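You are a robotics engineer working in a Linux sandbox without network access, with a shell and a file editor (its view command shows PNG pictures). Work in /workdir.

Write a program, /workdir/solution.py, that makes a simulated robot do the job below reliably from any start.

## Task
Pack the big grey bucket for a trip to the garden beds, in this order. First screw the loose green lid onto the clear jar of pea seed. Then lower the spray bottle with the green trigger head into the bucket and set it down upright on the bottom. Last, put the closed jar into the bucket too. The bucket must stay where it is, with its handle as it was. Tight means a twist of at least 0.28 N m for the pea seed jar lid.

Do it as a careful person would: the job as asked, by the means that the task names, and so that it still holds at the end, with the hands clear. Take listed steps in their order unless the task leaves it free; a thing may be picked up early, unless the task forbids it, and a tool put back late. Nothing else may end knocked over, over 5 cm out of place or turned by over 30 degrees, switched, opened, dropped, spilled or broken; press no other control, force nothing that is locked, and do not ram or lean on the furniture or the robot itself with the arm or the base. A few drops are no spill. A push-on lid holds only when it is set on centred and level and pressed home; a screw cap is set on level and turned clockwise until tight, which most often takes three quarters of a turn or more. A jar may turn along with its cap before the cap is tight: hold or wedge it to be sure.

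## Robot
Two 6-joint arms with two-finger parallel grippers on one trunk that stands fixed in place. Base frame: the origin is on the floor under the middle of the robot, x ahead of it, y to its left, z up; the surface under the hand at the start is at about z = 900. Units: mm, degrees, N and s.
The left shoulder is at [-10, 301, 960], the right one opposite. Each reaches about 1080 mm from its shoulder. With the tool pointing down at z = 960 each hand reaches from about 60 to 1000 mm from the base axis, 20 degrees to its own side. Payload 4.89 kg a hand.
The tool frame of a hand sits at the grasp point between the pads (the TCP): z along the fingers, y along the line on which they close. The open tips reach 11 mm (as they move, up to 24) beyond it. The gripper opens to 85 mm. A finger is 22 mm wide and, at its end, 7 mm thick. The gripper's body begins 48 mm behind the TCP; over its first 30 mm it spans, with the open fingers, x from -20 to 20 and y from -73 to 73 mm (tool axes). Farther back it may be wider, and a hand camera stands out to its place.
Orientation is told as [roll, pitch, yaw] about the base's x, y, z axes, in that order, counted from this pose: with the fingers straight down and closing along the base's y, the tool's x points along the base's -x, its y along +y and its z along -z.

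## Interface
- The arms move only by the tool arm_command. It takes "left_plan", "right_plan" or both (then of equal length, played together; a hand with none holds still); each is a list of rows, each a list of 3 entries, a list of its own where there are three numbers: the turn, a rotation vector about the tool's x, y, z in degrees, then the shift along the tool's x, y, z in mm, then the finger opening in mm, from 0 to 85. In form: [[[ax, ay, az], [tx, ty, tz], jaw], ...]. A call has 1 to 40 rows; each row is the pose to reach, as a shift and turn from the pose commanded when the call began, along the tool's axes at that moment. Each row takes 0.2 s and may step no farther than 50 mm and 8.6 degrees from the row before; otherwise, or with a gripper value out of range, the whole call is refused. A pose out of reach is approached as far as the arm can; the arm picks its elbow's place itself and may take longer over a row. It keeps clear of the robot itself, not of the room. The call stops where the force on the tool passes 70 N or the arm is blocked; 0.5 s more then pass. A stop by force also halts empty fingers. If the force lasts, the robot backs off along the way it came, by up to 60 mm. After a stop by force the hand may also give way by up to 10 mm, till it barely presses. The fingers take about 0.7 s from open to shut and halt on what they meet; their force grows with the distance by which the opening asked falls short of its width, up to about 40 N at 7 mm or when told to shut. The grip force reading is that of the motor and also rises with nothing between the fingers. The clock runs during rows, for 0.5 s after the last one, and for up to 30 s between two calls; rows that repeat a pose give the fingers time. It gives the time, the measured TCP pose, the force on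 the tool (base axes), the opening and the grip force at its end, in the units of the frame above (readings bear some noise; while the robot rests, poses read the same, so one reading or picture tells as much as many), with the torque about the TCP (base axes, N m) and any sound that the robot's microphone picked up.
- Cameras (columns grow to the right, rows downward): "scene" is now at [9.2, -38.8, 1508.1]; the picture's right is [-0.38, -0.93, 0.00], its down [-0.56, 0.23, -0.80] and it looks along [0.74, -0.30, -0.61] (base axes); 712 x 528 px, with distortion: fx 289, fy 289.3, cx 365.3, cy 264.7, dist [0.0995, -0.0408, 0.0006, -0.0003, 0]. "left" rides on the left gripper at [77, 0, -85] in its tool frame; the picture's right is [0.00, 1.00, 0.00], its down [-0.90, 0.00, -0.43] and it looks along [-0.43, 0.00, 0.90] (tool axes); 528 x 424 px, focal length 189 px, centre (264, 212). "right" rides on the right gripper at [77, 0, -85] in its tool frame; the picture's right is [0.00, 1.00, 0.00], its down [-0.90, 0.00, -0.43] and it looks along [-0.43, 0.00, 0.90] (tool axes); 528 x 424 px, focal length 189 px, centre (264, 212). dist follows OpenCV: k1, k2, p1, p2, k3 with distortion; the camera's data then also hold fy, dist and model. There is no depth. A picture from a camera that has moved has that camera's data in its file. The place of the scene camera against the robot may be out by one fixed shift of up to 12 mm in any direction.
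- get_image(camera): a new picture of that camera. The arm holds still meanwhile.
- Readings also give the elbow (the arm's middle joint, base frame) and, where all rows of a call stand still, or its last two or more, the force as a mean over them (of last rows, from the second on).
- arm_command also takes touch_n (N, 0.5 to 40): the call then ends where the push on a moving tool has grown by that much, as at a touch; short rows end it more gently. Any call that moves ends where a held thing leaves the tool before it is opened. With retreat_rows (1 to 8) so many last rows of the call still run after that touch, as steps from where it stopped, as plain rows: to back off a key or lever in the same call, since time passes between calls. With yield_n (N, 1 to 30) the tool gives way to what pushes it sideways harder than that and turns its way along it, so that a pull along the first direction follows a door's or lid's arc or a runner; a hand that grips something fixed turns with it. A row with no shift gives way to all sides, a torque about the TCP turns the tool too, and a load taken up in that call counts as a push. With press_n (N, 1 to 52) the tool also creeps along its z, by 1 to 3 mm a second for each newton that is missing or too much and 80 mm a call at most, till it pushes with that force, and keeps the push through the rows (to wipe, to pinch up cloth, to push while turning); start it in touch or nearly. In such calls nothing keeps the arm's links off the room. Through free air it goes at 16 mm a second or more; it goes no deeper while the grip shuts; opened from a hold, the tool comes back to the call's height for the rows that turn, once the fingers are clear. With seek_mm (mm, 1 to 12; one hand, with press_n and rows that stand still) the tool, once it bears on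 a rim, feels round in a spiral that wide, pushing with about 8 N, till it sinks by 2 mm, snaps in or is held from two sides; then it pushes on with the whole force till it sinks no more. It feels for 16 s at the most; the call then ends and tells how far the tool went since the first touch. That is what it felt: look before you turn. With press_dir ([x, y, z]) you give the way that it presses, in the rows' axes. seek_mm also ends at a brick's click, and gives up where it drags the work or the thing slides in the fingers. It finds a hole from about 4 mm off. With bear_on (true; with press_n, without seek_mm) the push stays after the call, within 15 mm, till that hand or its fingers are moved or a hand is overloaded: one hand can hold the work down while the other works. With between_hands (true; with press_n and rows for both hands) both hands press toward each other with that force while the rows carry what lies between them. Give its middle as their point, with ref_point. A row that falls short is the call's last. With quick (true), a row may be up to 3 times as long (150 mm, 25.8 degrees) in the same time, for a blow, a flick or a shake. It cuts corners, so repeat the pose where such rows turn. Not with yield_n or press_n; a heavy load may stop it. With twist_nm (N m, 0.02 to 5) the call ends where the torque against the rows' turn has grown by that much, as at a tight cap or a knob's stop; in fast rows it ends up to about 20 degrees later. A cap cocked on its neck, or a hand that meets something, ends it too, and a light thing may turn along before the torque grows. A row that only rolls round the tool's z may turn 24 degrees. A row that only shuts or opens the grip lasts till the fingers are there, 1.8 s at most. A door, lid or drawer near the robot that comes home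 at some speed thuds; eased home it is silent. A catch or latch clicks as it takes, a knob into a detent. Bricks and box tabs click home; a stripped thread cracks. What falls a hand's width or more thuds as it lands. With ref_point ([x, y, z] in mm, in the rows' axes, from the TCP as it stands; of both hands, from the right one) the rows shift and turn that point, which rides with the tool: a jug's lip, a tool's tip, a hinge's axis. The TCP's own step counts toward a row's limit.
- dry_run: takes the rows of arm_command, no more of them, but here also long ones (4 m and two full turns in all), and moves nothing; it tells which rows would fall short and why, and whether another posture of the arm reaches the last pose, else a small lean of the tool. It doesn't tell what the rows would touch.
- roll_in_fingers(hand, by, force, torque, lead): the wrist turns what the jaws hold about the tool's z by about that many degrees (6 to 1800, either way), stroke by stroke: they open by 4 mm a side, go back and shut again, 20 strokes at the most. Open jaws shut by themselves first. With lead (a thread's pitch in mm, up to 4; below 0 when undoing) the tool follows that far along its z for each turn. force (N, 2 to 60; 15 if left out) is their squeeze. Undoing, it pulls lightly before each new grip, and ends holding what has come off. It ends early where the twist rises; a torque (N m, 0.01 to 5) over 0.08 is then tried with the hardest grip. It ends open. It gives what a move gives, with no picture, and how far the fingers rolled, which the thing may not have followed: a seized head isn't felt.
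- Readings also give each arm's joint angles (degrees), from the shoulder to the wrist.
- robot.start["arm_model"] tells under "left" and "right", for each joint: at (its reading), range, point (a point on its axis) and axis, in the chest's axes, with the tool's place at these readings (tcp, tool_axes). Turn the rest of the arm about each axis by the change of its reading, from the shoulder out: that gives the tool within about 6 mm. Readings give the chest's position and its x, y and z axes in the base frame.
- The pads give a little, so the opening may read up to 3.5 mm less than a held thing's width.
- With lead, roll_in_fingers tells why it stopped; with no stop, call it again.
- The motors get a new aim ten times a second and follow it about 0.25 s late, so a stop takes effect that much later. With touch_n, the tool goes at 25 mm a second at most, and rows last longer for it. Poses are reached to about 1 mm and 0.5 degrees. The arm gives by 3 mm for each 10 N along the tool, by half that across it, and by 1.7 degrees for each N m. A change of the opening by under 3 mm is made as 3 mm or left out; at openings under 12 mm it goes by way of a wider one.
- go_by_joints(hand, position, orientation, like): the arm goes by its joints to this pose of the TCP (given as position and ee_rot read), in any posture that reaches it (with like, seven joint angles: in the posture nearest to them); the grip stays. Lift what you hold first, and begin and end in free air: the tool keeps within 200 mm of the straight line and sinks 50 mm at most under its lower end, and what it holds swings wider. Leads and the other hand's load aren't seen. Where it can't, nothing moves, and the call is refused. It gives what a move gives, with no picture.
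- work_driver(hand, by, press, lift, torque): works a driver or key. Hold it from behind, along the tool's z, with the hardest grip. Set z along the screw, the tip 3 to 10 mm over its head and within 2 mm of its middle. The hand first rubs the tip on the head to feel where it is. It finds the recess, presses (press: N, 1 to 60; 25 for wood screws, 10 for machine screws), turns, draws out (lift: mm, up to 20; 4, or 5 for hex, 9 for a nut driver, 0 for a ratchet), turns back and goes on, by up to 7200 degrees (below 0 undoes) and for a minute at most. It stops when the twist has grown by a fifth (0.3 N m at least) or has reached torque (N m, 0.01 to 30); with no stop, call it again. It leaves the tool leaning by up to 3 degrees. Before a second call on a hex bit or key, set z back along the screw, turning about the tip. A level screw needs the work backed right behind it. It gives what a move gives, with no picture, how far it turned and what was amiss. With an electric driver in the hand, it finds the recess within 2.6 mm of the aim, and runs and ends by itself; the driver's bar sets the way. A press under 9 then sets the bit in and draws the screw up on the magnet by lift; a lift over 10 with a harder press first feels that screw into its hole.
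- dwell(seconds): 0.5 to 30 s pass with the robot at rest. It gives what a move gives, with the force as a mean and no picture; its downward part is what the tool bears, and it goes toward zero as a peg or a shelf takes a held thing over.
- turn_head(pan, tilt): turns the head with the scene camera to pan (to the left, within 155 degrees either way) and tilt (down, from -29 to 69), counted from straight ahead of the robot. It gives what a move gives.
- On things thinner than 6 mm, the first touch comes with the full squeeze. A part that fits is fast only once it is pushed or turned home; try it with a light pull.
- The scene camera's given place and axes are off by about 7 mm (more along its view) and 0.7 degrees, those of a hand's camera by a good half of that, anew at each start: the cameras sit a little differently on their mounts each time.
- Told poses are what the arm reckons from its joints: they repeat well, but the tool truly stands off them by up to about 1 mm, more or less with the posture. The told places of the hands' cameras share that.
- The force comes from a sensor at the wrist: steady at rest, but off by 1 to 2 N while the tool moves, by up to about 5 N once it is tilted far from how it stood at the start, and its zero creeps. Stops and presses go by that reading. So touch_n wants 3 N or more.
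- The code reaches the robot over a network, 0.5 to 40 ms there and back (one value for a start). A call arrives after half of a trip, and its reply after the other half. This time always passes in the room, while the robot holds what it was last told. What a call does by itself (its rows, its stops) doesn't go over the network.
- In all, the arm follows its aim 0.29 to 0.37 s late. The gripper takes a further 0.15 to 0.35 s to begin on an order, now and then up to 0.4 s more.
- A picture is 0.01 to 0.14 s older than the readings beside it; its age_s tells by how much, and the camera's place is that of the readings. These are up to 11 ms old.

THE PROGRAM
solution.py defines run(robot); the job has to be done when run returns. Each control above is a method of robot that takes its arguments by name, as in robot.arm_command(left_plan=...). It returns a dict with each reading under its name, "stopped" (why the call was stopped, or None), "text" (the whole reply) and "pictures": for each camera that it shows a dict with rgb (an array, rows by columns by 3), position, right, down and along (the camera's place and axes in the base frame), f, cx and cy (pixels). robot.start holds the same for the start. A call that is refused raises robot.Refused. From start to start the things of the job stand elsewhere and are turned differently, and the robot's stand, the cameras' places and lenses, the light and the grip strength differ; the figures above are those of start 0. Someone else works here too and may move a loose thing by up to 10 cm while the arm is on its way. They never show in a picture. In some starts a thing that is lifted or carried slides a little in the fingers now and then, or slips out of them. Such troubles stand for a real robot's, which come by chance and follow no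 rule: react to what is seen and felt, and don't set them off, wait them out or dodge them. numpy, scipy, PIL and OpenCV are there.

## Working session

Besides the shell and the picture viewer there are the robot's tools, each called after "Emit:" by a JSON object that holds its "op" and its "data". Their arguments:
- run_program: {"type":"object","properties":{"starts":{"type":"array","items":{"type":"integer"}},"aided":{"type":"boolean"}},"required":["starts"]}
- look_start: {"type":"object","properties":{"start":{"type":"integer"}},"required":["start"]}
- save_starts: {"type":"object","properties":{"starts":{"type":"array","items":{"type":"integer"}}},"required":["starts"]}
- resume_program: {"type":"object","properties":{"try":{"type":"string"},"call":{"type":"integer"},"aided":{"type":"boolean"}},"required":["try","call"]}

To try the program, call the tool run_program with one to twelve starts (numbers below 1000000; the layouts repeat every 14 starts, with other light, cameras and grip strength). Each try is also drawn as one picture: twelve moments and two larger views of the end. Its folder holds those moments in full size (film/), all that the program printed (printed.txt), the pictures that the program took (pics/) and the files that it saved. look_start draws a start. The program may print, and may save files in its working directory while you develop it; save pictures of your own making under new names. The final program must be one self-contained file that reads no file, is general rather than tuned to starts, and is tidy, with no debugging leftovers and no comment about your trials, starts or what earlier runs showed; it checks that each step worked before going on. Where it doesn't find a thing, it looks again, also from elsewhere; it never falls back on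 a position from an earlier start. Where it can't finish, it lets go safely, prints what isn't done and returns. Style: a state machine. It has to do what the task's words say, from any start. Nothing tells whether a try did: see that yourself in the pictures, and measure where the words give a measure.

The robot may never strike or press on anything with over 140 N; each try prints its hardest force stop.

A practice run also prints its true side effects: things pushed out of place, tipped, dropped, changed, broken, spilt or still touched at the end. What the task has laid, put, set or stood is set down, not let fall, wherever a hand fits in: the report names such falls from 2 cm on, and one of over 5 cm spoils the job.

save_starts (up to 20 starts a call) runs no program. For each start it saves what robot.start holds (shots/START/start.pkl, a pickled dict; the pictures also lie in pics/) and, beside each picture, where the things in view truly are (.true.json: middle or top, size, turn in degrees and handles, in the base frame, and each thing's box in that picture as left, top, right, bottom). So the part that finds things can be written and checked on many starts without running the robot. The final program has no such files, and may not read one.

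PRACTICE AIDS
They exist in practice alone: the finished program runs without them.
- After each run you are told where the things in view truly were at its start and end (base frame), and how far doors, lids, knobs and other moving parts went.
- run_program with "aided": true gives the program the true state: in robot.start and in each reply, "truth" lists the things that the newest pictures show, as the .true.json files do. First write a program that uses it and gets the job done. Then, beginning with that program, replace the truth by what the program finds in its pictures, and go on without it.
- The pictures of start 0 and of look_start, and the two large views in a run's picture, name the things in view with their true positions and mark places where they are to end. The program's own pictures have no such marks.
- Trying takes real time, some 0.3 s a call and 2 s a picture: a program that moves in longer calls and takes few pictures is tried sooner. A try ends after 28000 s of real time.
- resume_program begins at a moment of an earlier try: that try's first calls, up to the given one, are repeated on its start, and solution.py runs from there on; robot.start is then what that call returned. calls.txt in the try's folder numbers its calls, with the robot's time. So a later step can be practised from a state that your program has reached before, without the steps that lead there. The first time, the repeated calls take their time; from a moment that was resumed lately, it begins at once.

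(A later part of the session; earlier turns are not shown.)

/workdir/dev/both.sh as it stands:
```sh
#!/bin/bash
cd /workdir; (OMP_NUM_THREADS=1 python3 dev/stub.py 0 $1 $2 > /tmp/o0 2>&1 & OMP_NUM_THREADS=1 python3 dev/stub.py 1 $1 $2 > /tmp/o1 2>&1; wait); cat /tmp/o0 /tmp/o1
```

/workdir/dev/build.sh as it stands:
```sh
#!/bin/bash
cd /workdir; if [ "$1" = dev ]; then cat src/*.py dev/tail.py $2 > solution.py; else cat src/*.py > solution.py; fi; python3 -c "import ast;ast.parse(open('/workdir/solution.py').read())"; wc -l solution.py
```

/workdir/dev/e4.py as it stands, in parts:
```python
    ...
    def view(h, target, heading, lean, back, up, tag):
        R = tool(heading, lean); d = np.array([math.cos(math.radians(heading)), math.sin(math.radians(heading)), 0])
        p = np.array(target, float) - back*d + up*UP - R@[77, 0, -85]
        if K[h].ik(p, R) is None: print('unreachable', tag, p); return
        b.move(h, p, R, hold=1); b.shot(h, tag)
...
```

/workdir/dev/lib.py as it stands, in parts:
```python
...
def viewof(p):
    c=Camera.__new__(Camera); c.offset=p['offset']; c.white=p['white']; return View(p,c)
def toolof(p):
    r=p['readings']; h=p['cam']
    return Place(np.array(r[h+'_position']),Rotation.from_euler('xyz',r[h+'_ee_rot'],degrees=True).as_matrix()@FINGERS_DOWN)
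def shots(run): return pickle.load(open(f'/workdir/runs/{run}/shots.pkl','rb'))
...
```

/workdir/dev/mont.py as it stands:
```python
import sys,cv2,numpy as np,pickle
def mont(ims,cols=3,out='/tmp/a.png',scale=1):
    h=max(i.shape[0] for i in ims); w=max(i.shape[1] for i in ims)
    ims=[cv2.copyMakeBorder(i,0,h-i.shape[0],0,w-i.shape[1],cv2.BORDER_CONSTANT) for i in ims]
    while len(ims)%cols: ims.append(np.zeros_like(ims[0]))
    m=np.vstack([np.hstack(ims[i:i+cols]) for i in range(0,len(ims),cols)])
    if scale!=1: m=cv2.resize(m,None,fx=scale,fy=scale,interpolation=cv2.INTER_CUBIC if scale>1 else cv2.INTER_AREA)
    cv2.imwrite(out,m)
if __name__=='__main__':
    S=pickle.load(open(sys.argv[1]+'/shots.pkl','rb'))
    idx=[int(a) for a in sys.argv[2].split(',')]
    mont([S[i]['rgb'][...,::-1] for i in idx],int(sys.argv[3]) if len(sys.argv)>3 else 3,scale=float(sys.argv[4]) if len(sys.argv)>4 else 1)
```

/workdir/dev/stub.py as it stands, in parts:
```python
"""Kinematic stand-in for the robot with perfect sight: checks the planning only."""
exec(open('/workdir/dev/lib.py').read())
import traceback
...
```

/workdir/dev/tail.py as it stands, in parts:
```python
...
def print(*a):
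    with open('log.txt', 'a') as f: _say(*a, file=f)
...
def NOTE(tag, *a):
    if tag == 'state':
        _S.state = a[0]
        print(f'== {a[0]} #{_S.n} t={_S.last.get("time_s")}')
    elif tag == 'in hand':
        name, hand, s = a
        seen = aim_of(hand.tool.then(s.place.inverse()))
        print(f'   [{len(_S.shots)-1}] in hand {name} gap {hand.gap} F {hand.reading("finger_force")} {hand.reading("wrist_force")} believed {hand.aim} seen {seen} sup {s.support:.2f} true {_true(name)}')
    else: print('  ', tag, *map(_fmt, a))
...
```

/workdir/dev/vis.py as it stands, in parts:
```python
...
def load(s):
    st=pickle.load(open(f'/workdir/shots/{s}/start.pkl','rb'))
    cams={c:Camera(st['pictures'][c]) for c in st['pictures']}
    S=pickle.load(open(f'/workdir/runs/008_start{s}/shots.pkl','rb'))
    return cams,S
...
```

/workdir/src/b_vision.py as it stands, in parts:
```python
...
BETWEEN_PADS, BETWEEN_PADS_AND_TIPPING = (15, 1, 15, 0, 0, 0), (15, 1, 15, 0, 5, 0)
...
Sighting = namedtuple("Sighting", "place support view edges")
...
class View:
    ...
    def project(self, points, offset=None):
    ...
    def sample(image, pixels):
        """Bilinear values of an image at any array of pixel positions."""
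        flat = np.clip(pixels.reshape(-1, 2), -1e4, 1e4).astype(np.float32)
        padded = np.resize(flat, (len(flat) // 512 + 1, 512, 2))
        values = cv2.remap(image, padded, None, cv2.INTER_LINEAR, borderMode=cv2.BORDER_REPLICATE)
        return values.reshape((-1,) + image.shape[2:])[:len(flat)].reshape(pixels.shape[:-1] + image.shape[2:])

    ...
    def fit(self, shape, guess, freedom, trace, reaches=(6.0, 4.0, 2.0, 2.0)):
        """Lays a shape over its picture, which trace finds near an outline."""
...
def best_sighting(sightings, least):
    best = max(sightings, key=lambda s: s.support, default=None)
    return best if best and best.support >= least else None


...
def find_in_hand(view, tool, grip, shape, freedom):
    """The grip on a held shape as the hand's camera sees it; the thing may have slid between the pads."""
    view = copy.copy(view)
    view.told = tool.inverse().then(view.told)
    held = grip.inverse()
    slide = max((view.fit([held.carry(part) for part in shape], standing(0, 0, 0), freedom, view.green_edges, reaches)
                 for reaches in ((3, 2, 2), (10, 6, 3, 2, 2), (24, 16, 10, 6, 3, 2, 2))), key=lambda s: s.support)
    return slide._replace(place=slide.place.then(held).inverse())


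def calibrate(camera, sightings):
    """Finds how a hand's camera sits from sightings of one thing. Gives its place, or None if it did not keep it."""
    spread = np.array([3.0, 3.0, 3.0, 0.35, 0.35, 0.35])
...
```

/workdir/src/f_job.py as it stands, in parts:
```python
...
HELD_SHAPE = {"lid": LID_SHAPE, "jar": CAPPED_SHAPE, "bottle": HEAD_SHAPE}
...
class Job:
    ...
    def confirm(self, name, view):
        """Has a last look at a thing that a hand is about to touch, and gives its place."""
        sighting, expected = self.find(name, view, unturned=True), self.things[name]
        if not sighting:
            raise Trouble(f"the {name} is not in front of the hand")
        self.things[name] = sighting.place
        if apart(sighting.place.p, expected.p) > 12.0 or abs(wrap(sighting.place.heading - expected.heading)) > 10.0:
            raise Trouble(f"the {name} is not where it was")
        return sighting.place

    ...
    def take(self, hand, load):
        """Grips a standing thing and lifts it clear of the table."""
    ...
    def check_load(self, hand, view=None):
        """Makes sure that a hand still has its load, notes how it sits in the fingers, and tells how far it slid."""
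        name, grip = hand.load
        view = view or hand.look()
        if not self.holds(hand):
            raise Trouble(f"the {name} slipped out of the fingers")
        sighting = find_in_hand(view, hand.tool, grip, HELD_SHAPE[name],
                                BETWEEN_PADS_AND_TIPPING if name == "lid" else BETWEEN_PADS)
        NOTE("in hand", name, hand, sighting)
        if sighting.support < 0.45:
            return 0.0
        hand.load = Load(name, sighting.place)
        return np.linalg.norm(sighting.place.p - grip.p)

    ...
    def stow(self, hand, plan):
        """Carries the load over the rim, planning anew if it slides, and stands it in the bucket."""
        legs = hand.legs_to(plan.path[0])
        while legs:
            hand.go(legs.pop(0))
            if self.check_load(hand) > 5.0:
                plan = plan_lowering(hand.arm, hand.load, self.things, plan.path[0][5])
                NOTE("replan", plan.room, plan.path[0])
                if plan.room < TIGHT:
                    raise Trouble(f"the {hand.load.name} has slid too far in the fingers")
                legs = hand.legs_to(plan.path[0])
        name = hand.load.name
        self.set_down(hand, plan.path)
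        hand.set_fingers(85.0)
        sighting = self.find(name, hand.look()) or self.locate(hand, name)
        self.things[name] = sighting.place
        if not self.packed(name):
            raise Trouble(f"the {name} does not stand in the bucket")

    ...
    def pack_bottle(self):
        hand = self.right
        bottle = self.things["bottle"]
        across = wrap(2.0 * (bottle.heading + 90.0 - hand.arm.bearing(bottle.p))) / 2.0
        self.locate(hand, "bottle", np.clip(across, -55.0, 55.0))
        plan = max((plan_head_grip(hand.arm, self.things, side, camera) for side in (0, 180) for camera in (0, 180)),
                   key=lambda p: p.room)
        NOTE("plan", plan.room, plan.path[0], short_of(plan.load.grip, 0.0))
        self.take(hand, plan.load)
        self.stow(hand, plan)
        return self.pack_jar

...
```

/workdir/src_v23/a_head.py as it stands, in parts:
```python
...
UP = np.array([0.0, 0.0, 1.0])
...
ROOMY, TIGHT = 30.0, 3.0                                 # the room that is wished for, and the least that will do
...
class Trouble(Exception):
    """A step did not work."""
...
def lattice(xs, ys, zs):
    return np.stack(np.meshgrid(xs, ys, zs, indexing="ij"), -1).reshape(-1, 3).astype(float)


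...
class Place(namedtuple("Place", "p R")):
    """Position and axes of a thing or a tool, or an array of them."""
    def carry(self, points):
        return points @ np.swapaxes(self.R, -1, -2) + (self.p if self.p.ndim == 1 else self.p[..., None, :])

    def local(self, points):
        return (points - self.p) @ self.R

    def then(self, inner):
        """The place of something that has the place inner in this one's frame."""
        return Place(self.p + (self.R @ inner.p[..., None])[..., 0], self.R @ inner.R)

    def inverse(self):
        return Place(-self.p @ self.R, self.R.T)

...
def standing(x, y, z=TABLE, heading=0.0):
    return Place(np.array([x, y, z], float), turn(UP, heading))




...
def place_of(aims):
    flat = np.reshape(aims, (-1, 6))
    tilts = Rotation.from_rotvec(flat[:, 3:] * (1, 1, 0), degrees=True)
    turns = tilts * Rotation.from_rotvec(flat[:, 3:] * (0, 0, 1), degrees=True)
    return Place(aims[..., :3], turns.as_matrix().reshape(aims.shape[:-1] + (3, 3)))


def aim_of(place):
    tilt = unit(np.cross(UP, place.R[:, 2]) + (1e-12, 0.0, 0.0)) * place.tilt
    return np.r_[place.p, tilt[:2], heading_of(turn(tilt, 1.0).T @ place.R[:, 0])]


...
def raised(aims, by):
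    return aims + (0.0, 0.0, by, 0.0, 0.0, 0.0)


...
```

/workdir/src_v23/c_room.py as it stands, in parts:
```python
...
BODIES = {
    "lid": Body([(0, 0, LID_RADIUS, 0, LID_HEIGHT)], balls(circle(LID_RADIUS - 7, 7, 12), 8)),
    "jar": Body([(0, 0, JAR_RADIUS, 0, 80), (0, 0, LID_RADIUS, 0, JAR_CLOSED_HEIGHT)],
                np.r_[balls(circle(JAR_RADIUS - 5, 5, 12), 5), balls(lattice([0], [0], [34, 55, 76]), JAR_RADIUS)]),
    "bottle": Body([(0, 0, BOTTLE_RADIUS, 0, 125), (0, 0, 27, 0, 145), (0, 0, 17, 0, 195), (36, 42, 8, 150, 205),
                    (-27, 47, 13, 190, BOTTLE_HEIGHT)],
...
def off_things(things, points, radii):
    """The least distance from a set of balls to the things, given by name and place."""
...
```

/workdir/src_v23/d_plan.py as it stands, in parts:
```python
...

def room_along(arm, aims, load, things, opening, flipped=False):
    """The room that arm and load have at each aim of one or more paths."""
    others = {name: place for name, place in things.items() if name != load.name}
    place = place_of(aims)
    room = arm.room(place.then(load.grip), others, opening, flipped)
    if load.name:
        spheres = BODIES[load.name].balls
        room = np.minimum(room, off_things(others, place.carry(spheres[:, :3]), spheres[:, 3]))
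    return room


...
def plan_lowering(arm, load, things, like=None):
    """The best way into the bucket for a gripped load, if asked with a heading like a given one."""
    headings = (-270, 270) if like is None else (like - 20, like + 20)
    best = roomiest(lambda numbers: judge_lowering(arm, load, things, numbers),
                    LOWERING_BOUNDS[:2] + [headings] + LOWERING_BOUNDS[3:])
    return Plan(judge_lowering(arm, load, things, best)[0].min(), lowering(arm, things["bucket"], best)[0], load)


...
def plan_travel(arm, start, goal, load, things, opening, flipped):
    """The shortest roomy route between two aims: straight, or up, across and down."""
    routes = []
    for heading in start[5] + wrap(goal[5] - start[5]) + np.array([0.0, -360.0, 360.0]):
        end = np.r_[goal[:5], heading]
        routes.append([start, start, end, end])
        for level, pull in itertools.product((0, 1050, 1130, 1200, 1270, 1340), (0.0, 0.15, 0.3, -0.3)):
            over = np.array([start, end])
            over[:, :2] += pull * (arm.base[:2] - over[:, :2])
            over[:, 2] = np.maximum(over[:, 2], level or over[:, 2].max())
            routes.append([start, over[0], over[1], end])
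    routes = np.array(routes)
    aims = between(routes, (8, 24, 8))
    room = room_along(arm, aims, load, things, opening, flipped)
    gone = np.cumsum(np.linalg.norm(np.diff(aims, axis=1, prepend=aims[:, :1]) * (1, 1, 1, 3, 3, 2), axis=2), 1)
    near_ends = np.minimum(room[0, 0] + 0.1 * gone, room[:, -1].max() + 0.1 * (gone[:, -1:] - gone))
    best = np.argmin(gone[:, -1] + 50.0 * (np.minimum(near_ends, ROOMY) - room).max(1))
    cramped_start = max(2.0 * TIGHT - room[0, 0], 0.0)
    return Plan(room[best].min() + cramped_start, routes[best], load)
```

View /tmp/v.png

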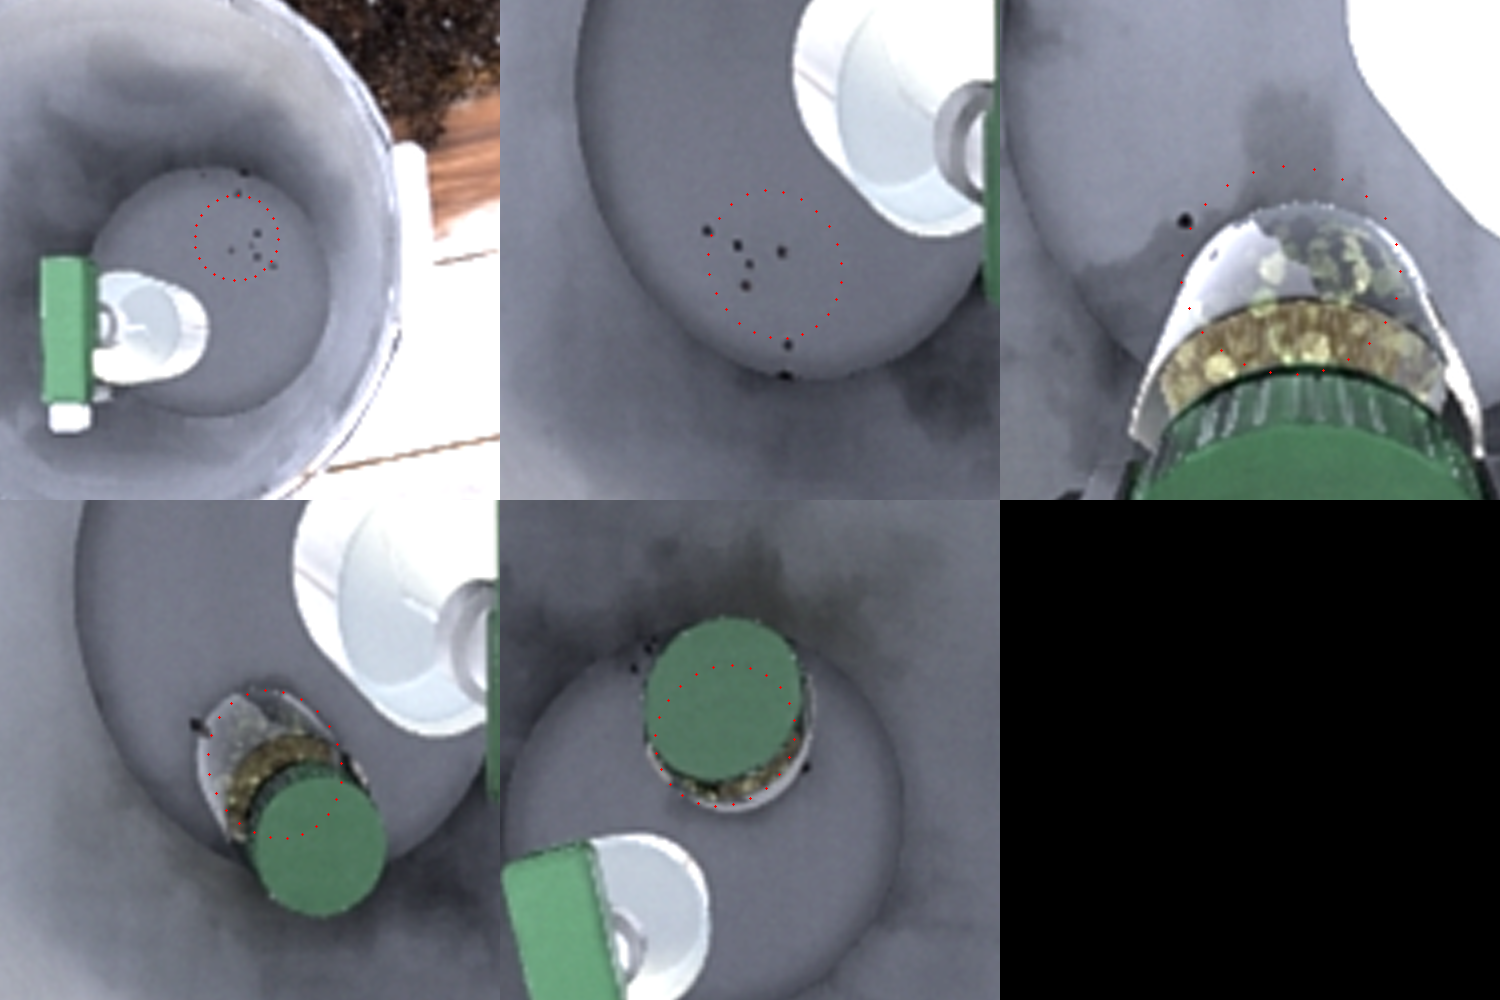

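```bash
cd /workdir && cat > /tmp/s.py <<'EOF'
import pickle,glob,re
for r in sorted(glob.glob('/workdir/runs/0[12][0-9]_start*/shots.pkl')):
    try: S=pickle.load(open(r,'rb'))
    except Exception: continue
    if not S or S[-1].get('state')!='inspect': continue
    t=S[-1]['truth']; print(r.split('/')[3], int(r.split('start')[1].split('/')[0])%14, {k:(t[k]['tilt'],t[k]['foot_top_z'][0]) for k in ('bottle','jar') if k in t})
EOF
python3 /tmp/s.py; for n in lid jar bottle; do echo $n; grep -h "in hand $n" runs/0{17,20,22,23,24}_start*/log.txt | sed 's/.* sup \([0-9.]*\).*/\1/' | sort -n | head -40 | tr '\n' ' '; echo; done; du -sh runs; df -h /workdir | tail -1
```

```text
014_start2 2 {'bottle': (0, 904.0), 'jar': (0, 904.0)}
014_start4 4 {'bottle': (0, 904.0), 'jar': (0, 904.0)}
015_start14 0 {'bottle': (0, 904.0), 'jar': (0, 904.0)}
015_start17 3 {'bottle': (0, 904.0), 'jar': (0, 904.0)}
015_start19 5 {'bottle': (0, 904.0), 'jar': (0, 904.0)}
015_start20 6 {'bottle': (0, 904.0), 'jar': (0, 904.0)}
015_start21 7 {'bottle': (0, 904.0), 'jar': (0, 904.0)}
015_start22 8 {'bottle': (0, 904.0), 'jar': (0, 904.0)}
015_start24 10 {'bottle': (0, 904.0), 'jar': (0, 904.0)}
015_start26 12 {'bottle': (0, 904.0), 'jar': (0, 904.0)}
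015_start27 13 {'bottle': (0, 904.0), 'jar': (0, 904.0)}
017_start14 0 {'bottle': (0, 904.0), 'jar': (0, 904.0)}
017_start15 1 {'bottle': (0, 904.0), 'jar': (0, 904.0)}
017_start23 9 {'bottle': (0, 904.0), 'jar': (0, 904.0)}
017_start25 11 {'bottle': (0, 904.0), 'jar': (0, 904.0)}
017_start61 5 {'bottle': (0, 904.0), 'jar': (0, 904.0)}
017_start62 6 {'bottle': (0, 904.0), 'jar': (0, 904.0)}
017_start63 7 {'bottle': (0, 904.0), 'jar': (0, 904.0)}
017_start64 8 {'bottle': (0, 904.0), 'jar': (0, 904.0)}
017_start65 9 {'bottle': (0, 904.0), 'jar': (0, 904.0)}
017_start66 10 {'bottle': (0, 904.0), 'jar': (0, 904.0)}
020_start60 4 {'bottle': (0, 904.0), 'jar': (0, 904.0)}
020_start67 11 {'bottle': (0, 904.0), 'jar': (0, 904.0)}
020_start68 12 {'bottle': (0, 904.0), 'jar': (0, 904.0)}
020_start69 13 {'bottle': (0, 904.0), 'jar': (0, 904.0)}
020_start70 0 {'bottle': (0, 904.0), 'jar': (0, 904.0)}
020_start71 1 {'bottle': (0, 904.0), 'jar': (0, 904.0)}
020_start72 2 {'bottle': (0, 904.0), 'jar': (0, 904.0)}
020_start74 4 {'bottle': (0, 904.0), 'jar': (0, 904.0)}
020_start75 5 {'bottle': (0, 904.0), 'jar': (0, 904.0)}
020_start76 6 {'bottle': (0, 904.0), 'jar': (0, 904.0)}
020_start77 7 {'bottle': (0, 904.0), 'jar': (0, 904.0)}
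021_start78 8 {'bottle': (0, 904.0), 'jar': (0, 904.0)}
021_start80 10 {'bottle': (0, 904.0), 'jar': (0, 904.0)}
021_start89 5 {'bottle': (0, 904.0), 'jar': (0, 904.0)}
024_start100 2 {'bottle': (0, 904.0), 'jar': (0, 904.0)}
024_start101 3 {'bottle': (0, 904.0), 'jar': (0, 904.0)}
024_start102 4 {'bottle': (0, 904.0), 'jar': (0, 904.0)}
024_start103 5 {'bottle': (0, 904.0), 'jar': (0, 904.0)}
024_start73 3 {'bottle': (0, 904.0), 'jar': (0, 904.0)}
024_start87 3 {'bottle': (0, 904.0), 'jar': (0, 904.0)}
024_start94 10 {'bottle': (0, 904.0), 'jar': (0, 904.0)}
024_start95 11 {'bottle': (0, 904.0), 'jar': (0, 904.0)}
024_start96 12 {'bottle': (0, 904.0), 'jar': (0, 904.0)}
024_start97 13 {'bottle': (0, 904.0), 'jar': (0, 904.0)}
024_start98 0 {'bottle': (0, 904.0), 'jar': (6, 903.0)}
lid
0.19 0.37 0.46 0.50 0.51 0.51 0.52 0.52 0.52 0.53 0.53 0.53 0.53 0.53 0.53 0.53 0.54 0.54 0.54 0.54 0.54 0.54 0.55 0.55 0.55 0.55 0.56 0.63 0.66 0.67 0.69 0.71 0.71 0.72 0.72 0.73 0.73 0.74 0.74 0.74 
jar
0.56 0.57 0.58 0.61 0.61 0.62 0.63 0.63 0.63 0.64 0.64 0.66 0.66 0.66 0.67 0.68 0.68 0.68 0.68 0.69 0.69 0.69 0.69 0.69 0.69 0.70 0.70 0.71 0.71 0.71 0.71 0.71 0.71 0.71 0.71 0.71 0.71 0.71 0.72 0.72 
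bottle
0.00 0.16 0.19 0.19 0.19 0.19 0.20 0.32 0.42 0.42 0.42 0.43 0.43 0.45 0.47 0.48 0.49 0.49 0.51 0.53 0.53 0.54 0.55 0.55 0.55 0.56 0.57 0.57 0.57 0.58 0.58 0.58 0.59 0.60 0.60 0.60 0.60 0.60 0.61 0.62 
4.4G	runs
/dev/vda        252G  6.0G   76G   8% /
```

```bash
cd /workdir && cat > /tmp/mk.py <<'EOF'
exec(open('/workdir/dev/lib.py').read())
import re
D=[]
for r in sorted(glob.glob('/workdir/runs/0*_start*/shots.pkl')):
    run=r.split('/')[3]
    if int(run[:3])<15: continue
    log=open(r.replace('shots.pkl','log.txt')).read()
    idx=[(int(m[1]),m[2]) for m in re.finditer(r'\[(\d+)\] in hand (\w+)',log)]
    S=shots(run)
    for i,name in idx:
        p=S[i]
        if name in p['truth'] and p.get('load') and p['load'][0]==name: p['run']=run; p['i']=i; D.append(p)
pickle.dump(D,open('/workdir/dev/inhand.pkl','wb')); print(len(D))
EOF
python3 /tmp/mk.py; cat > /workdir/dev/ih.py <<'EOF'
exec(open('/workdir/dev/lib.py').read())
D=pickle.load(open('/workdir/dev/inhand.pkl','rb'))
def case(p):
    name=p['load'][0]; grip=Place(*p['load'][1]); tool=toolof(p); t=p['truth'][name]
    return name,grip,tool,t
def err(name,place,t):
    mid={'lid':(0,0,7.6),'jar':(0,0,51.5),'bottle':(10,0,112.5)}[name]
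    return place.carry(np.array(mid,float))-t['centre']
EOF
cat > /tmp/e.py <<'EOF'
exec(open('/workdir/dev/ih.py').read())
t0=time.time(); R=[]
for p in D:
    name,grip,tool,t=case(p); v=viewof(p); believed=tool.then(grip.inverse())
    down=-UP@tool.R
    res=[]
    for by in (0,8,16,24,32,40):
        g=Place(believed.p-by*UP,believed.R).inverse().then(tool)
        vv=copy.copy(v); vv.told=tool.inverse().then(v.told); held=g.inverse()
        s=vv.fit([held.carry(part) for part in HELD_SHAPE[name]],standing(0,0,0),BETWEEN_PADS_AND_TIPPING if name=='lid' else BETWEEN_PADS,vv.green_edges,(10,6,3,2,2))
        res.append((s.support,err(name,tool.then(s.place.then(held)),t)))
    old=find_in_hand(v,tool,grip,HELD_SHAPE[name],BETWEEN_PADS_AND_TIPPING if name=='lid' else BETWEEN_PADS)
    R.append((p['run'],p['i'],name,err(name,believed,t),(old.support,err(name,tool.then(old.place.inverse()),t)),res))
pickle.dump(R,open('/tmp/R.pkl','wb')); print(time.time()-t0)
for run,i,name,e0,old,res in R:
    best=max(res,key=lambda r:r[0])
    if old[0]<0.5 or np.linalg.norm(old[1])>6 or np.linalg.norm(best[1])>6: print(run,i,name,'prior',e0,'old %.2f'%old[0],old[1],'new %.2f'%best[0],best[1],[round(r[0],2) for r in res])
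EOF
python3 /tmp/e.py
```

```text
938
208.77095890045166
015_start24 44 bottle prior [-4.2 -4.4 -1.7] old 0.72 [-4.3 -4.1 -1.9] new 0.72 [-4.3 -4.1 -1.9] [np.float64(0.72), np.float64(0.72), np.float64(0.71), np.float64(0.71), np.float64(0.71), np.float64(0.71)]
017_start23 34 bottle prior [ 1.8 -1.7  0.6] old 0.79 [ 3.3 -2.8  4.7] new 0.80 [ 3.3 -2.8  4.7] [np.float64(0.79), np.float64(0.8), np.float64(0.79), np.float64(0.79), np.float64(0.78), np.float64(0.76)]
017_start25 22 bottle prior [-0.7  0.9  0.3] old 0.43 [-0.7  1.2 -0.3] new 0.43 [-0.7  1.2 -0.3] [np.float64(0.43), np.float64(0.42), np.float64(0.43), np.float64(0.43), np.float64(0.17), np.float64(0.16)]
017_start25 24 bottle prior [ 1.4  1.9 -0.6] old 0.50 [ 1.5  1.9 -0.9] new 0.49 [ 1.5  1.9 -0.9] [np.float64(0.49), np.float64(0.49), np.float64(0.47), np.float64(0.49), np.float64(0.16), np.float64(0.16)]
017_start25 25 bottle prior [ 0.5  2.7 -0.9] old 0.45 [ 0.1  2.5 -0.8] new 0.42 [-1.5  1.1  1.3] [np.float64(0.42), np.float64(0.41), np.float64(0.42), np.float64(0.42), np.float64(0.17), np.float64(0.19)]
017_start25 26 bottle prior [ 0.9  2.7 -1.1] old 0.32 [-2.4  0.3  2.3] new 0.37 [-2.7  0.2  1.8] [np.float64(0.32), np.float64(0.32), np.float64(0.37), np.float64(0.32), np.float64(0.17), np.float64(0.16)]
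017_start67 19 lid prior [ 0.4  0.6 -7.8] old 0.37 [  8.6   1.6 -30.4] new 0.43 [ 35.1  -0.6 -62.5] [np.float64(0.33), np.float64(0.29), np.float64(0.31), np.float64(0.41), np.float64(0.14), np.float64(0.43)]
020_start60 22 bottle prior [ 0.2 -1.4 -0.2] old 0.46 [-0.4 -0.1 -0.3] new 0.46 [-0.4 -0.2 -0.3] [np.float64(0.46), np.float64(0.41), np.float64(0.46), np.float64(0.46), np.float64(0.13), np.float64(0.15)]
020_start60 26 bottle prior [-0.4  0.8  0.1] old 0.48 [-1.4  0.1  0.2] new 0.47 [-1.4  0.2  0.2] [np.float64(0.47), np.float64(0.46), np.float64(0.47), np.float64(0.46), np.float64(0.14), np.float64(0.13)]
020_start67 22 bottle prior [-0.6 -1.   0.4] old 0.45 [-0.7 -2.  -0.1] new 0.45 [-0.7 -2.  -0.1] [np.float64(0.45), np.float64(0.45), np.float64(0.45), np.float64(0.43), np.float64(0.15), np.float64(0.13)]
020_start67 23 bottle prior [-0.6 -0.5  0.1] old 0.48 [-0.3 -0.9  0.1] new 0.48 [-0.4 -0.9  0.2] [np.float64(0.48), np.float64(0.47), np.float64(0.48), np.float64(0.47), np.float64(0.15), np.float64(0.16)]
020_start67 26 bottle prior [ 1.1 -0.4 -0.7] old 0.42 [-2.1 -1.5  0.4] new 0.42 [-2.1 -1.5  0.4] [np.float64(0.42), np.float64(0.42), np.float64(0.42), np.float64(0.42), np.float64(0.12), np.float64(0.13)]
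021_start78 15 lid prior [-0.7  3.8 -0.2] old 0.46 [-0.5  4.1 -0.1] new 0.46 [ 0.1 17.1 -9.4] [np.float64(0.36), np.float64(0.46), np.float64(0.46), np.float64(0.46), 0.0, 0.0]
021_start78 80 lid prior [-0.1 -0.5 -1.2] old 0.49 [-0.8  0.9  1.3] new 0.51 [-0.7  0.9  1.5] [np.float64(0.49), np.float64(0.49), np.float64(0.49), np.float64(0.5), np.float64(0.51), 0.0]
021_start78 81 lid prior [-0.3 -1.7  1. ] old 0.60 [-0.3  1.   0. ] new 0.63 [ 2.   8.5 -4.9] [np.float64(0.6), np.float64(0.59), np.float64(0.63), 0.0, 0.0, 0.0]
021_start78 82 lid prior [-0.2  0.7  0.4] old 0.58 [-0.2  1.   0.2] new 0.71 [ 1.8  8.  -4.5] [np.float64(0.58), np.float64(0.57), np.float64(0.71), 0.0, 0.0, 0.0]
023_start84 14 lid prior [-0.1  0.  -0. ] old 0.75 [ 2.   5.5 -5.2] new 0.78 [ 2.   5.6 -5. ] [np.float64(0.62), np.float64(0.75), np.float64(0.78), 0.0, 0.0, 0.0]
023_start84 15 lid prior [ 2.4  6.5 -4.2] old 0.72 [ 2.3  6.4 -4.3] new 0.74 [ 2.4  6.4 -4.3] [np.float64(0.72), np.float64(0.74), 0.0, 0.0, 0.0, 0.0]
023_start88 14 lid prior [-1.3 -0.5 -1.1] old 0.53 [0.3 1.4 1.7] new 0.63 [-1.5 -5.8 -6.5] [np.float64(0.53), np.float64(0.53), np.float64(0.53), np.float64(0.56), np.float64(0.63), np.float64(0.54)]
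024_start102 34 bottle prior [-0.4  0.3  2.2] old 0.45 [-1.2  0.4  0.1] new 0.46 [-1.2  0.4  0.1] [np.float64(0.45), np.float64(0.46), np.float64(0.45), np.float64(0.45), np.float64(0.45), np.float64(0.46)]
024_start99 22 bottle prior [ 1.2  3.4 25.6] old 0.16 [ 2.6 12.5 24.2] new 0.52 [-0.8 -0.7  0.3] [np.float64(0.12), np.float64(0.25), np.float64(0.52), np.float64(0.52), np.float64(0.52), np.float64(0.33)]
024_start99 23 bottle prior [ 1.2  4.  26.7] old 0.19 [-0.4 -2.5 35.2] new 0.46 [-0.3  1.5  0.7] [np.float64(0.12), np.float64(0.25), np.float64(0.46), np.float64(0.46), np.float64(0.46), np.float64(0.26)]
024_start99 24 bottle prior [-4.6 -2.3 28.8] old 0.19 [-13.7  -7.2  27.9] new 0.53 [-1.3 -1.4 -0.3] [np.float64(0.16), np.float64(0.28), np.float64(0.52), np.float64(0.48), np.float64(0.47), np.float64(0.53)]
024_start99 25 bottle prior [-2.4 -1.6 29.5] old 0.19 [-12.5  -6.5  28.9] new 0.46 [ 0.5 -0.5  2.3] [np.float64(0.17), np.float64(0.29), np.float64(0.46), np.float64(0.45), np.float64(0.46), np.float64(0.46)]
024_start99 26 bottle prior [ 0.7  1.  31.7] old 0.19 [-1.2 -6.3 40. ] new 0.54 [-0.9 -3.3  0.5] [np.float64(0.15), np.float64(0.24), np.float64(0.24), np.float64(0.39), np.float64(0.54), np.float64(0.5)]
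024_start99 27 bottle prior [ 0.4  1.5 31.7] old 0.20 [-1.1 -5.2 39.9] new 0.54 [-1.3 -3.   0.6] [np.float64(0.1), np.float64(0.24), np.float64(0.24), np.float64(0.46), np.float64(0.46), np.float64(0.54)]
024_start99 37 bottle prior [-2.  -3.  -0.6] old 0.00 [-2.  -3.  -0.6] new 0.00 [-2.  -3.  -0.6] [0.0, 0.0, 0.0, 0.0, 0.0, 0.0]
```

```bash
cd /workdir && cat > /tmp/e.py <<'EOF'
exec(open('/workdir/dev/ih.py').read())
prev=None; n=0
for p in D:
    name,grip,tool,t=case(p)
    if name=='lid': continue
    c=tool.local(np.array(t['centre'],float)); n+=1
    if prev and prev[0]==(p['run'],name) and prev[3]==p['i']-1:
        d=np.linalg.norm(c-prev[1])
        if d>4: print(p['run'],name,p['i'],'slid %.0f'%d,'foot z',prev[2],'->',t['foot_top_z'][0],'tilt',t['tilt'])
    else:
        e=err(name,tool.then(grip.inverse()),t)
        if np.linalg.norm(e)>4.5: print(p['run'],name,p['i'],'FIRST',e)
    prev=((p['run'],name),c,t['foot_top_z'][0],p['i'])
print(n)
EOF
python3 /tmp/e.py; grep -h -B3 "^pack_.*left the tool" runs/0{15,17,20,21,24}_start*/log.txt | grep -v "^pack" | cut -c1-150 | sed 's/gap.*believed//' 
```

```text
015_start21 bottle 26 slid 5 foot z 1048.0 -> 1188.0 tilt 8
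015_start24 bottle 41 slid 7 foot z 924.0 -> 1263.0 tilt 0
015_start24 bottle 42 slid 9 foot z 1263.0 -> 1181.0 tilt 4
017_start14 jar 31 slid 18 foot z 925.0 -> 1248.0 tilt 1
017_start23 bottle 22 FIRST [ 0.9 -1.2 25. ]
017_start61 bottle 22 FIRST [ 1.1  0.4 17.3]
020_start68 bottle 24 slid 5 foot z 1049.0 -> 1184.0 tilt 1
020_start68 bottle 27 slid 7 foot z 1190.0 -> 927.0 tilt 2
020_start69 bottle 28 FIRST [ 1.2  0.  26. ]
020_start74 bottle 24 slid 5 foot z 1050.0 -> 1187.0 tilt 5
020_start74 bottle 26 slid 11 foot z 1190.0 -> 922.0 tilt 1
021_start80 bottle 69 FIRST [-1.8 -1.5 24.2]
021_start80 jar 85 FIRST [-1.1 -0.4 16.7]
024_start100 jar 36 FIRST [ 1.5 -1.5  6.2]
024_start102 bottle 22 FIRST [ 1.1 -2.8 25.4]
024_start102 bottle 30 FIRST [ 0.2 -1.3  5.8]
024_start87 bottle 25 slid 6 foot z 1201.0 -> 1184.0 tilt 1
024_start94 bottle 22 FIRST [-0.1 -0.5 24. ]
024_start98 bottle 24 slid 5 foot z 1129.0 -> 1180.0 tilt 12
024_start99 bottle 22 FIRST [ 1.2  3.4 25.6]
463
   grip 23.50 [-0.6 -1.1  0.7] [ 0.  -0.1  0. ]
   [22] in hand bottle  [ 513.6 -346.4  924.8    0.2   -0.1   68.2] seen [ 512.8 -346.9  908.7    0.2   -0.1 
   #94 arm_command ['stopped in row 5 (right hand): the held thing left the tool; the commanded pose is now the measured ']
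--
   grip 24.00 [ 3.  -1.6  2.1] [-0.   0.4  0.2]
   [22] in hand bottle  [ 597.5 -403.7  925.4   -0.     0.1   51.4] seen [ 597.2 -403.2  925.9   -0.     0.1 
   #85 arm_command ['stopped in row 6 (right hand): the held thing left the tool; the commanded pose is now the measured ']
--
   [43] jar [484.1  15.6  45.8] sup 0.89 err [ 0.1 -0.4  0. ]
   grip 57.20 [-0.1 -0.2  0.7] [ 0. -0.  0.]
   #156 arm_command ['stopped in row 5 (right hand): the held thing left the tool; the commanded pose is now the measured ']
--
   grip 23.80 [ 0.  -0.4  0.3] [-0.  -0.  -0.1]
   [94] in hand bottle  [ 651.5 -410.3  924.7    0.3   -0.2   47.8] seen [ 651.4 -409.3  925.7    0.3   -0.2 
   #366 arm_command ['stopped in row 6 (right hand): the held thing left the tool; the commanded pose is now the measured ']
--
   grip 23.90 [-2.   0.4 -0.3] [-0.1 -0.1  0.1]
   [22] in hand bottle  [ 614.9 -262.5  925.2    0.1    0.3  -79.8] seen [ 616.1 -263.7  925.3    0.1    0.3 
   #83 arm_command ['stopped in row 6 (right hand): the held thing left the tool; the commanded pose is now the measured ']
--
   grip 57.20 [ 0.3  0.1 -0.2] [-0.  0.  0.]
   [38] in hand jar  [451.9 -10.2 924.6   0.    0.   46.4] seen [451.2 -11.3 926.    0.    0.   46.4] sup 0.8
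   #143 arm_command ['stopped in row 6 (right hand): the held thing left the tool; the commanded pose is now the measured ']
--
   [29] jar [480.7  14.9  45.9] sup 0.89 err [-1.3 -0.1  0. ]
   grip 57.70 [0.2 0.1 0.5] [-0.  0.  0.]
   #106 arm_command ['stopped in row 5 (right hand): the held thing left the tool; the commanded pose is now the measured ']
```

```bash
cd /workdir && python3 - <<'EOF'
def sub(f,a,b):
    s=open(f).read(); assert s.count(a)==1,(f,a,s.count(a)); open(f,'w').write(s.replace(a,b))
f='src/b_vision.py'
sub(f,'''    held = grip.inverse()
    slide = max((view.fit([held.carry(part) for part in shape], standing(0, 0, 0), freedom, view.green_edges, reaches)
                 for reaches in ((3, 2, 2), (10, 6, 3, 2, 2), (24, 16, 10, 6, 3, 2, 2))), key=lambda s: s.support)
    return slide._replace(place=slide.place.then(held).inverse())
''','''    held = grip.inverse()
    shape, down = [held.carry(part) for part in shape], -UP @ tool.R * (1, 0, 1)
    kept = view.fit(shape, standing(0, 0, 0), freedom, view.green_edges, (3, 2, 2))
    slid = max((view.fit(shape, standing(*down * by), freedom, view.green_edges, (10, 6, 3, 2, 2))
                for by in (0, 12, 24, 36)), key=lambda s: s.support)
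    best = slid if slid.support > kept.support + 0.1 else kept
    return best_sighting([best._replace(place=best.place.then(held).inverse())], 0.35)
''')
f='src/f_job.py'
sub(f,'''        if sighting.support < 0.45:
            return 0.0
''','''        if not sighting:
            return math.inf
''')
sub(f,'''        """Makes sure that a hand still has its load, notes how it sits in the fingers, and tells how far it slid."""
''','''        """Makes sure that a hand still has its load and notes how it sits in the fingers.

        Tells how far the load slid: infinitely far if it cannot be made out.
        """
''')
sub(f,'''            if self.check_load(hand) > 5.0:
                plan = plan_lowering(hand.arm, hand.load, self.things, plan.path[0][5])
                NOTE("replan", plan.room, plan.path[0])
                if plan.room < TIGHT:
''','''            slide = self.check_load(hand)
            if slide > 5.0:
                plan = plan_lowering(hand.arm, hand.load, self.things, plan.path[0][5])
                NOTE("replan", plan.room, plan.path[0])
                if plan.room < TIGHT or math.isinf(slide):
''')
sub(f,'''        self.take(hand, plan.load)
''','''        if plan.room < 0.0:
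            raise Trouble("there is no way into the bucket for the bottle")
        self.take(hand, plan.load)
''')
f='src/d_plan.py'
sub(f,'''    others = {name: place for name, place in things.items() if name != load.name}
    place = place_of(aims)
    room = arm.room(place.then(load.grip), others, opening, flipped)
    if load.name:
        spheres = BODIES[load.name].balls
        room = np.minimum(room, off_things(others, place.carry(spheres[:, :3]), spheres[:, 3]))
    return room
''','''    others = {name: place for name, place in things.items() if name != load.name}
    room = arm.room(place_of(aims).then(load.grip), others, opening, flipped)
    return np.minimum(room, room_for_load(aims, load, things))
''')
sub(f,'''def room_along(''','''def room_for_load(aims, load, things):
    if not load.name:
        return np.full(aims.shape[:-1], np.inf)
    others, spheres = {name: place for name, place in things.items() if name != load.name}, BODIES[load.name].balls
    return off_things(others, place_of(aims).carry(spheres[:, :3]), spheres[:, 3])


def room_along(''')
sub(f,'''    gone = np.cumsum(np.linalg.norm(np.diff(aims, axis=1, prepend=aims[:, :1]) * (1, 1, 1, 3, 3, 2), axis=2), 1)
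''','''    steps = np.linalg.norm(np.diff(aims, axis=1, prepend=aims[:, :1]) * (1, 1, 1, 3, 3, 2), axis=2)
    gone = np.cumsum(steps, 1)
''')
sub(f,'''    best = np.argmin(gone[:, -1] + 50.0 * (np.minimum(near_ends, ROOMY) - room).max(1))
''','''    grazing_if_slid = np.sum(steps * np.maximum(TIGHT - room_for_load(raised(aims, -ROOMY), load, things), 0.0), 1)
    best = np.argmin(gone[:, -1] + 0.5 * grazing_if_slid + 50.0 * (np.minimum(near_ends, ROOMY) - room).max(1))
''')
f='dev/tail.py'
sub(f,'''        seen = aim_of(hand.tool.then(s.place.inverse()))
''','''        if s is None: s = Sighting(hand.load.grip, -1.0, None, None)
        seen = aim_of(hand.tool.then(s.place.inverse()))
''')
EOF
cat > /tmp/e.py <<'EOF'
exec(open('/workdir/dev/ih.py').read())
E={}
for p in D[int(sys.argv[1])::2]:
    name,grip,tool,t=case(p); v=viewof(p); believed=tool.then(grip.inverse())
    s=find_in_hand(v,tool,grip,HELD_SHAPE[name],BETWEEN_PADS_AND_TIPPING if name=='lid' else BETWEEN_PADS)
    e0=err(name,believed,t); e=None if s is None else err(name,tool.then(s.place.inverse()),t)
    if s: E.setdefault(name,[]).append(np.linalg.norm(e))
    if s is None or np.linalg.norm(e)>5 or np.linalg.norm(e0)>9: print(p['run'],p['i'],p['state'],name,'prior',e0,s and round(s.support,2),e)
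print({k:np.percentile(v,[50,90,99]) for k,v in E.items()})
EOF
OMP_NUM_THREADS=1 python3 /tmp/e.py 0 > /tmp/o0 & OMP_NUM_THREADS=1 python3 /tmp/e.py 1 >/tmp/o1; wait; cat /tmp/o0 /tmp/o1 | sort
```

```text
015_start24 22 seat_lid lid prior [ -1.6  -0.3 -11.2] 0.66 [ 0.6  0.5 -1.6]
015_start24 44 pack_bottle bottle prior [-4.2 -4.4 -1.7] 0.71 [-4.3 -4.1 -1.9]
017_start14 31 pack_jar jar prior [-1.1 -1.7 20.4] 0.78 [-0.9 -1.4  1.8]
017_start23 22 pack_bottle bottle prior [ 0.9 -1.2 25. ] 0.76 [ 0.9 -1.6  1.1]
017_start23 34 pack_bottle bottle prior [ 1.8 -1.7  0.6] 0.79 [ 3.3 -2.8  4.7]
017_start25 26 pack_bottle bottle prior [ 0.9  2.7 -1.1] None None
017_start61 22 pack_bottle bottle prior [ 1.1  0.4 17.3] 0.92 [ 0.3 -0.   1.3]
017_start65 26 pack_bottle bottle prior [ 0.4 -0.5 -0.7] 0.78 [ 2.5 -1.9  4. ]
017_start67 19 recover lid prior [ 0.4  0.6 -7.8] 0.36 [-5.5  0.4  4.4]
020_start69 28 pack_bottle bottle prior [ 1.2  0.  26. ] 0.74 [1.1 0.5 0.9]
020_start74 26 pack_bottle bottle prior [ 1.8  2.2 10.9] 0.77 [ 1.   1.7 -1. ]
020_start77 18 recover lid prior [-12.3   0.8  10.3] 0.93 [-0.1 -1.1 -0.4]
021_start80 69 pack_bottle bottle prior [-1.8 -1.5 24.2] 0.88 [1.8 0.4 0.3]
021_start80 85 pack_jar jar prior [-1.1 -0.4 16.7] 0.84 [-1.9 -1.2  0.3]
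023_start84 15 shift_lid lid prior [ 2.4  6.5 -4.2] 0.72 [ 2.3  6.4 -4.3]
024_start102 22 pack_bottle bottle prior [ 1.1 -2.8 25.4] 0.6 [ 0.1  1.  -0.8]
024_start94 22 pack_bottle bottle prior [-0.1 -0.5 24. ] 0.86 [0.8 0.9 1.1]
024_start99 22 pack_bottle bottle prior [ 1.2  3.4 25.6] 0.52 [-0.5  0.5 -0.1]
024_start99 23 pack_bottle bottle prior [ 1.2  4.  26.7] 0.47 [-0.1  1.9  0.6]
024_start99 24 pack_bottle bottle prior [-4.6 -2.3 28.8] 0.53 [-1.2 -1.3 -0.3]
024_start99 25 pack_bottle bottle prior [-2.4 -1.6 29.5] 0.46 [ 0.5 -0.5  2.3]
024_start99 26 recover bottle prior [ 0.7  1.  31.7] 0.53 [-0.9 -3.3  0.6]
024_start99 27 recover bottle prior [ 0.4  1.5 31.7] 0.46 [-0.8 -1.9 -0. ]
024_start99 37 pack_bottle bottle prior [-2.  -3.  -0.6] None None
{'lid': array([1.3, 2.6, 4.1]), 'bottle': array([1.6, 3. , 5.7]), 'jar': array([2.8, 3.8, 4.2])}
{'lid': array([1.4, 2.6, 4.5]), 'bottle': array([1.5, 3.4, 4.9]), 'jar': array([2.7, 3.6, 4.7])}
```

```bash
cd /workdir && cat > /tmp/v.py <<'EOF'
exec(open('/workdir/dev/lib.py').read())
ims=[]
for r in ['024_start%d'%s for s in (98,100,101,102,103,94,95,96,97)]+['020_start%d'%s for s in (71,76,77)]+['017_start64','017_start65','020_start70']:
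    S=shots(r); p=[q for q in S if q['state']=='pack_bottle'][-1]; v=viewof(p); b=Place(*p['things']['bucket']).p
    xs=np.arange(110,-110,-0.75); px=v.project(lattice(b[0]+xs,b[1]+xs,[904])).reshape(len(xs),len(xs),2)
    im=np.clip(v.sample(v.rgb,px)[...,::-1]*330,0,255).astype(np.uint8).copy()
    cv2.putText(im,r+' L%d'%(int(r.split('start')[1])%14),(3,15),0,0.5,(0,255,255),1); ims.append(im)
mont(ims,5,'/tmp/v.png')
EOF
python3 /tmp/v.py; sed -i 's/def find_in_hand(view,tool,grip,\*a).*/def find_in_hand(view,tool,grip,*a): return Sighting(grip,1.0,view,None)\nView.without=lambda s,*a: s/' dev/stub.py; dev/both.sh 0 1
```

```text
0 0  calls 128 cpu 8 [[11.0], ['right', 9.6]] 
2 0  calls 132 cpu 8 [[13.7], ['right', 14.0]] 
4 0  calls 130 cpu 8 [[12.9], ['right', 14.9]] 
6 0  calls 133 cpu 8 [[13.5], ['right', 14.7]] 
8 0  calls 135 cpu 8 [[13.6], ['right', 14.0]] 
10 0  calls 133 cpu 8 [[13.7], ['right', 14.2]] 
12 0  calls 140 cpu 8 [[13.9], ['right', 14.8]] 
1 0  calls 133 cpu 8 [[11.4], ['left', 14.6]] 
3 0  calls 149 cpu 8 [[14.0], ['right', 14.7]] 
5 0  calls 145 cpu 8 [[13.9], ['right', 14.2]] 
7 0  calls 144 cpu 8 [[12.1], ['right', 14.5]] 
9 0  calls 141 cpu 8 [[13.6], ['right', 14.2]] 
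11 0  calls 140 cpu 9 [[13.8], ['right', 14.9]] 
13 0  calls 130 cpu 8 [[13.8], ['right', 14.1]] 
```

View /tmp/v.png

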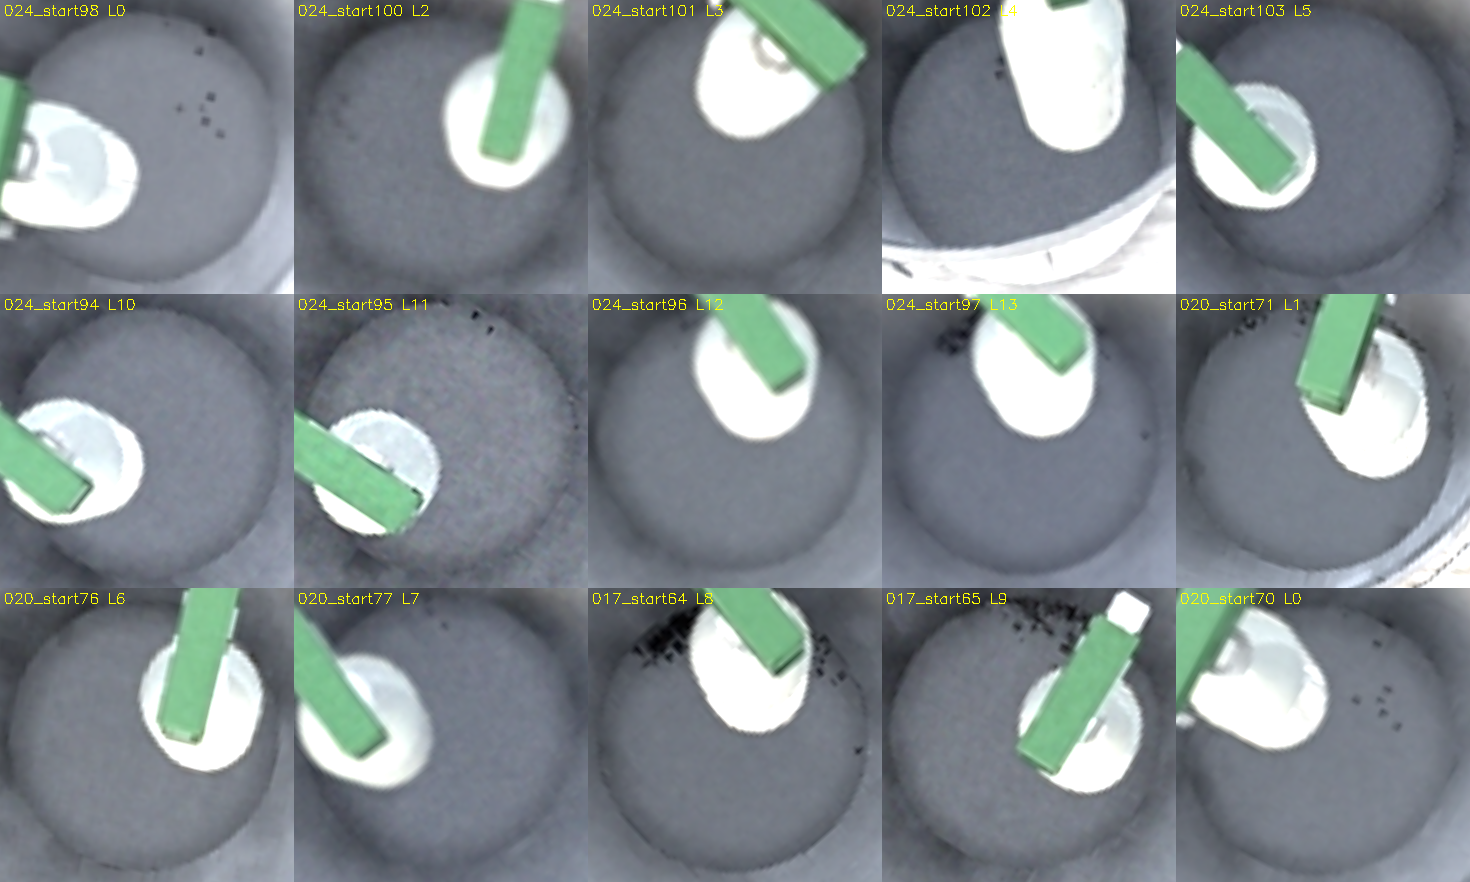

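```bash
cd /workdir && dev/build.sh dev
```

```text
1482 solution.py
```

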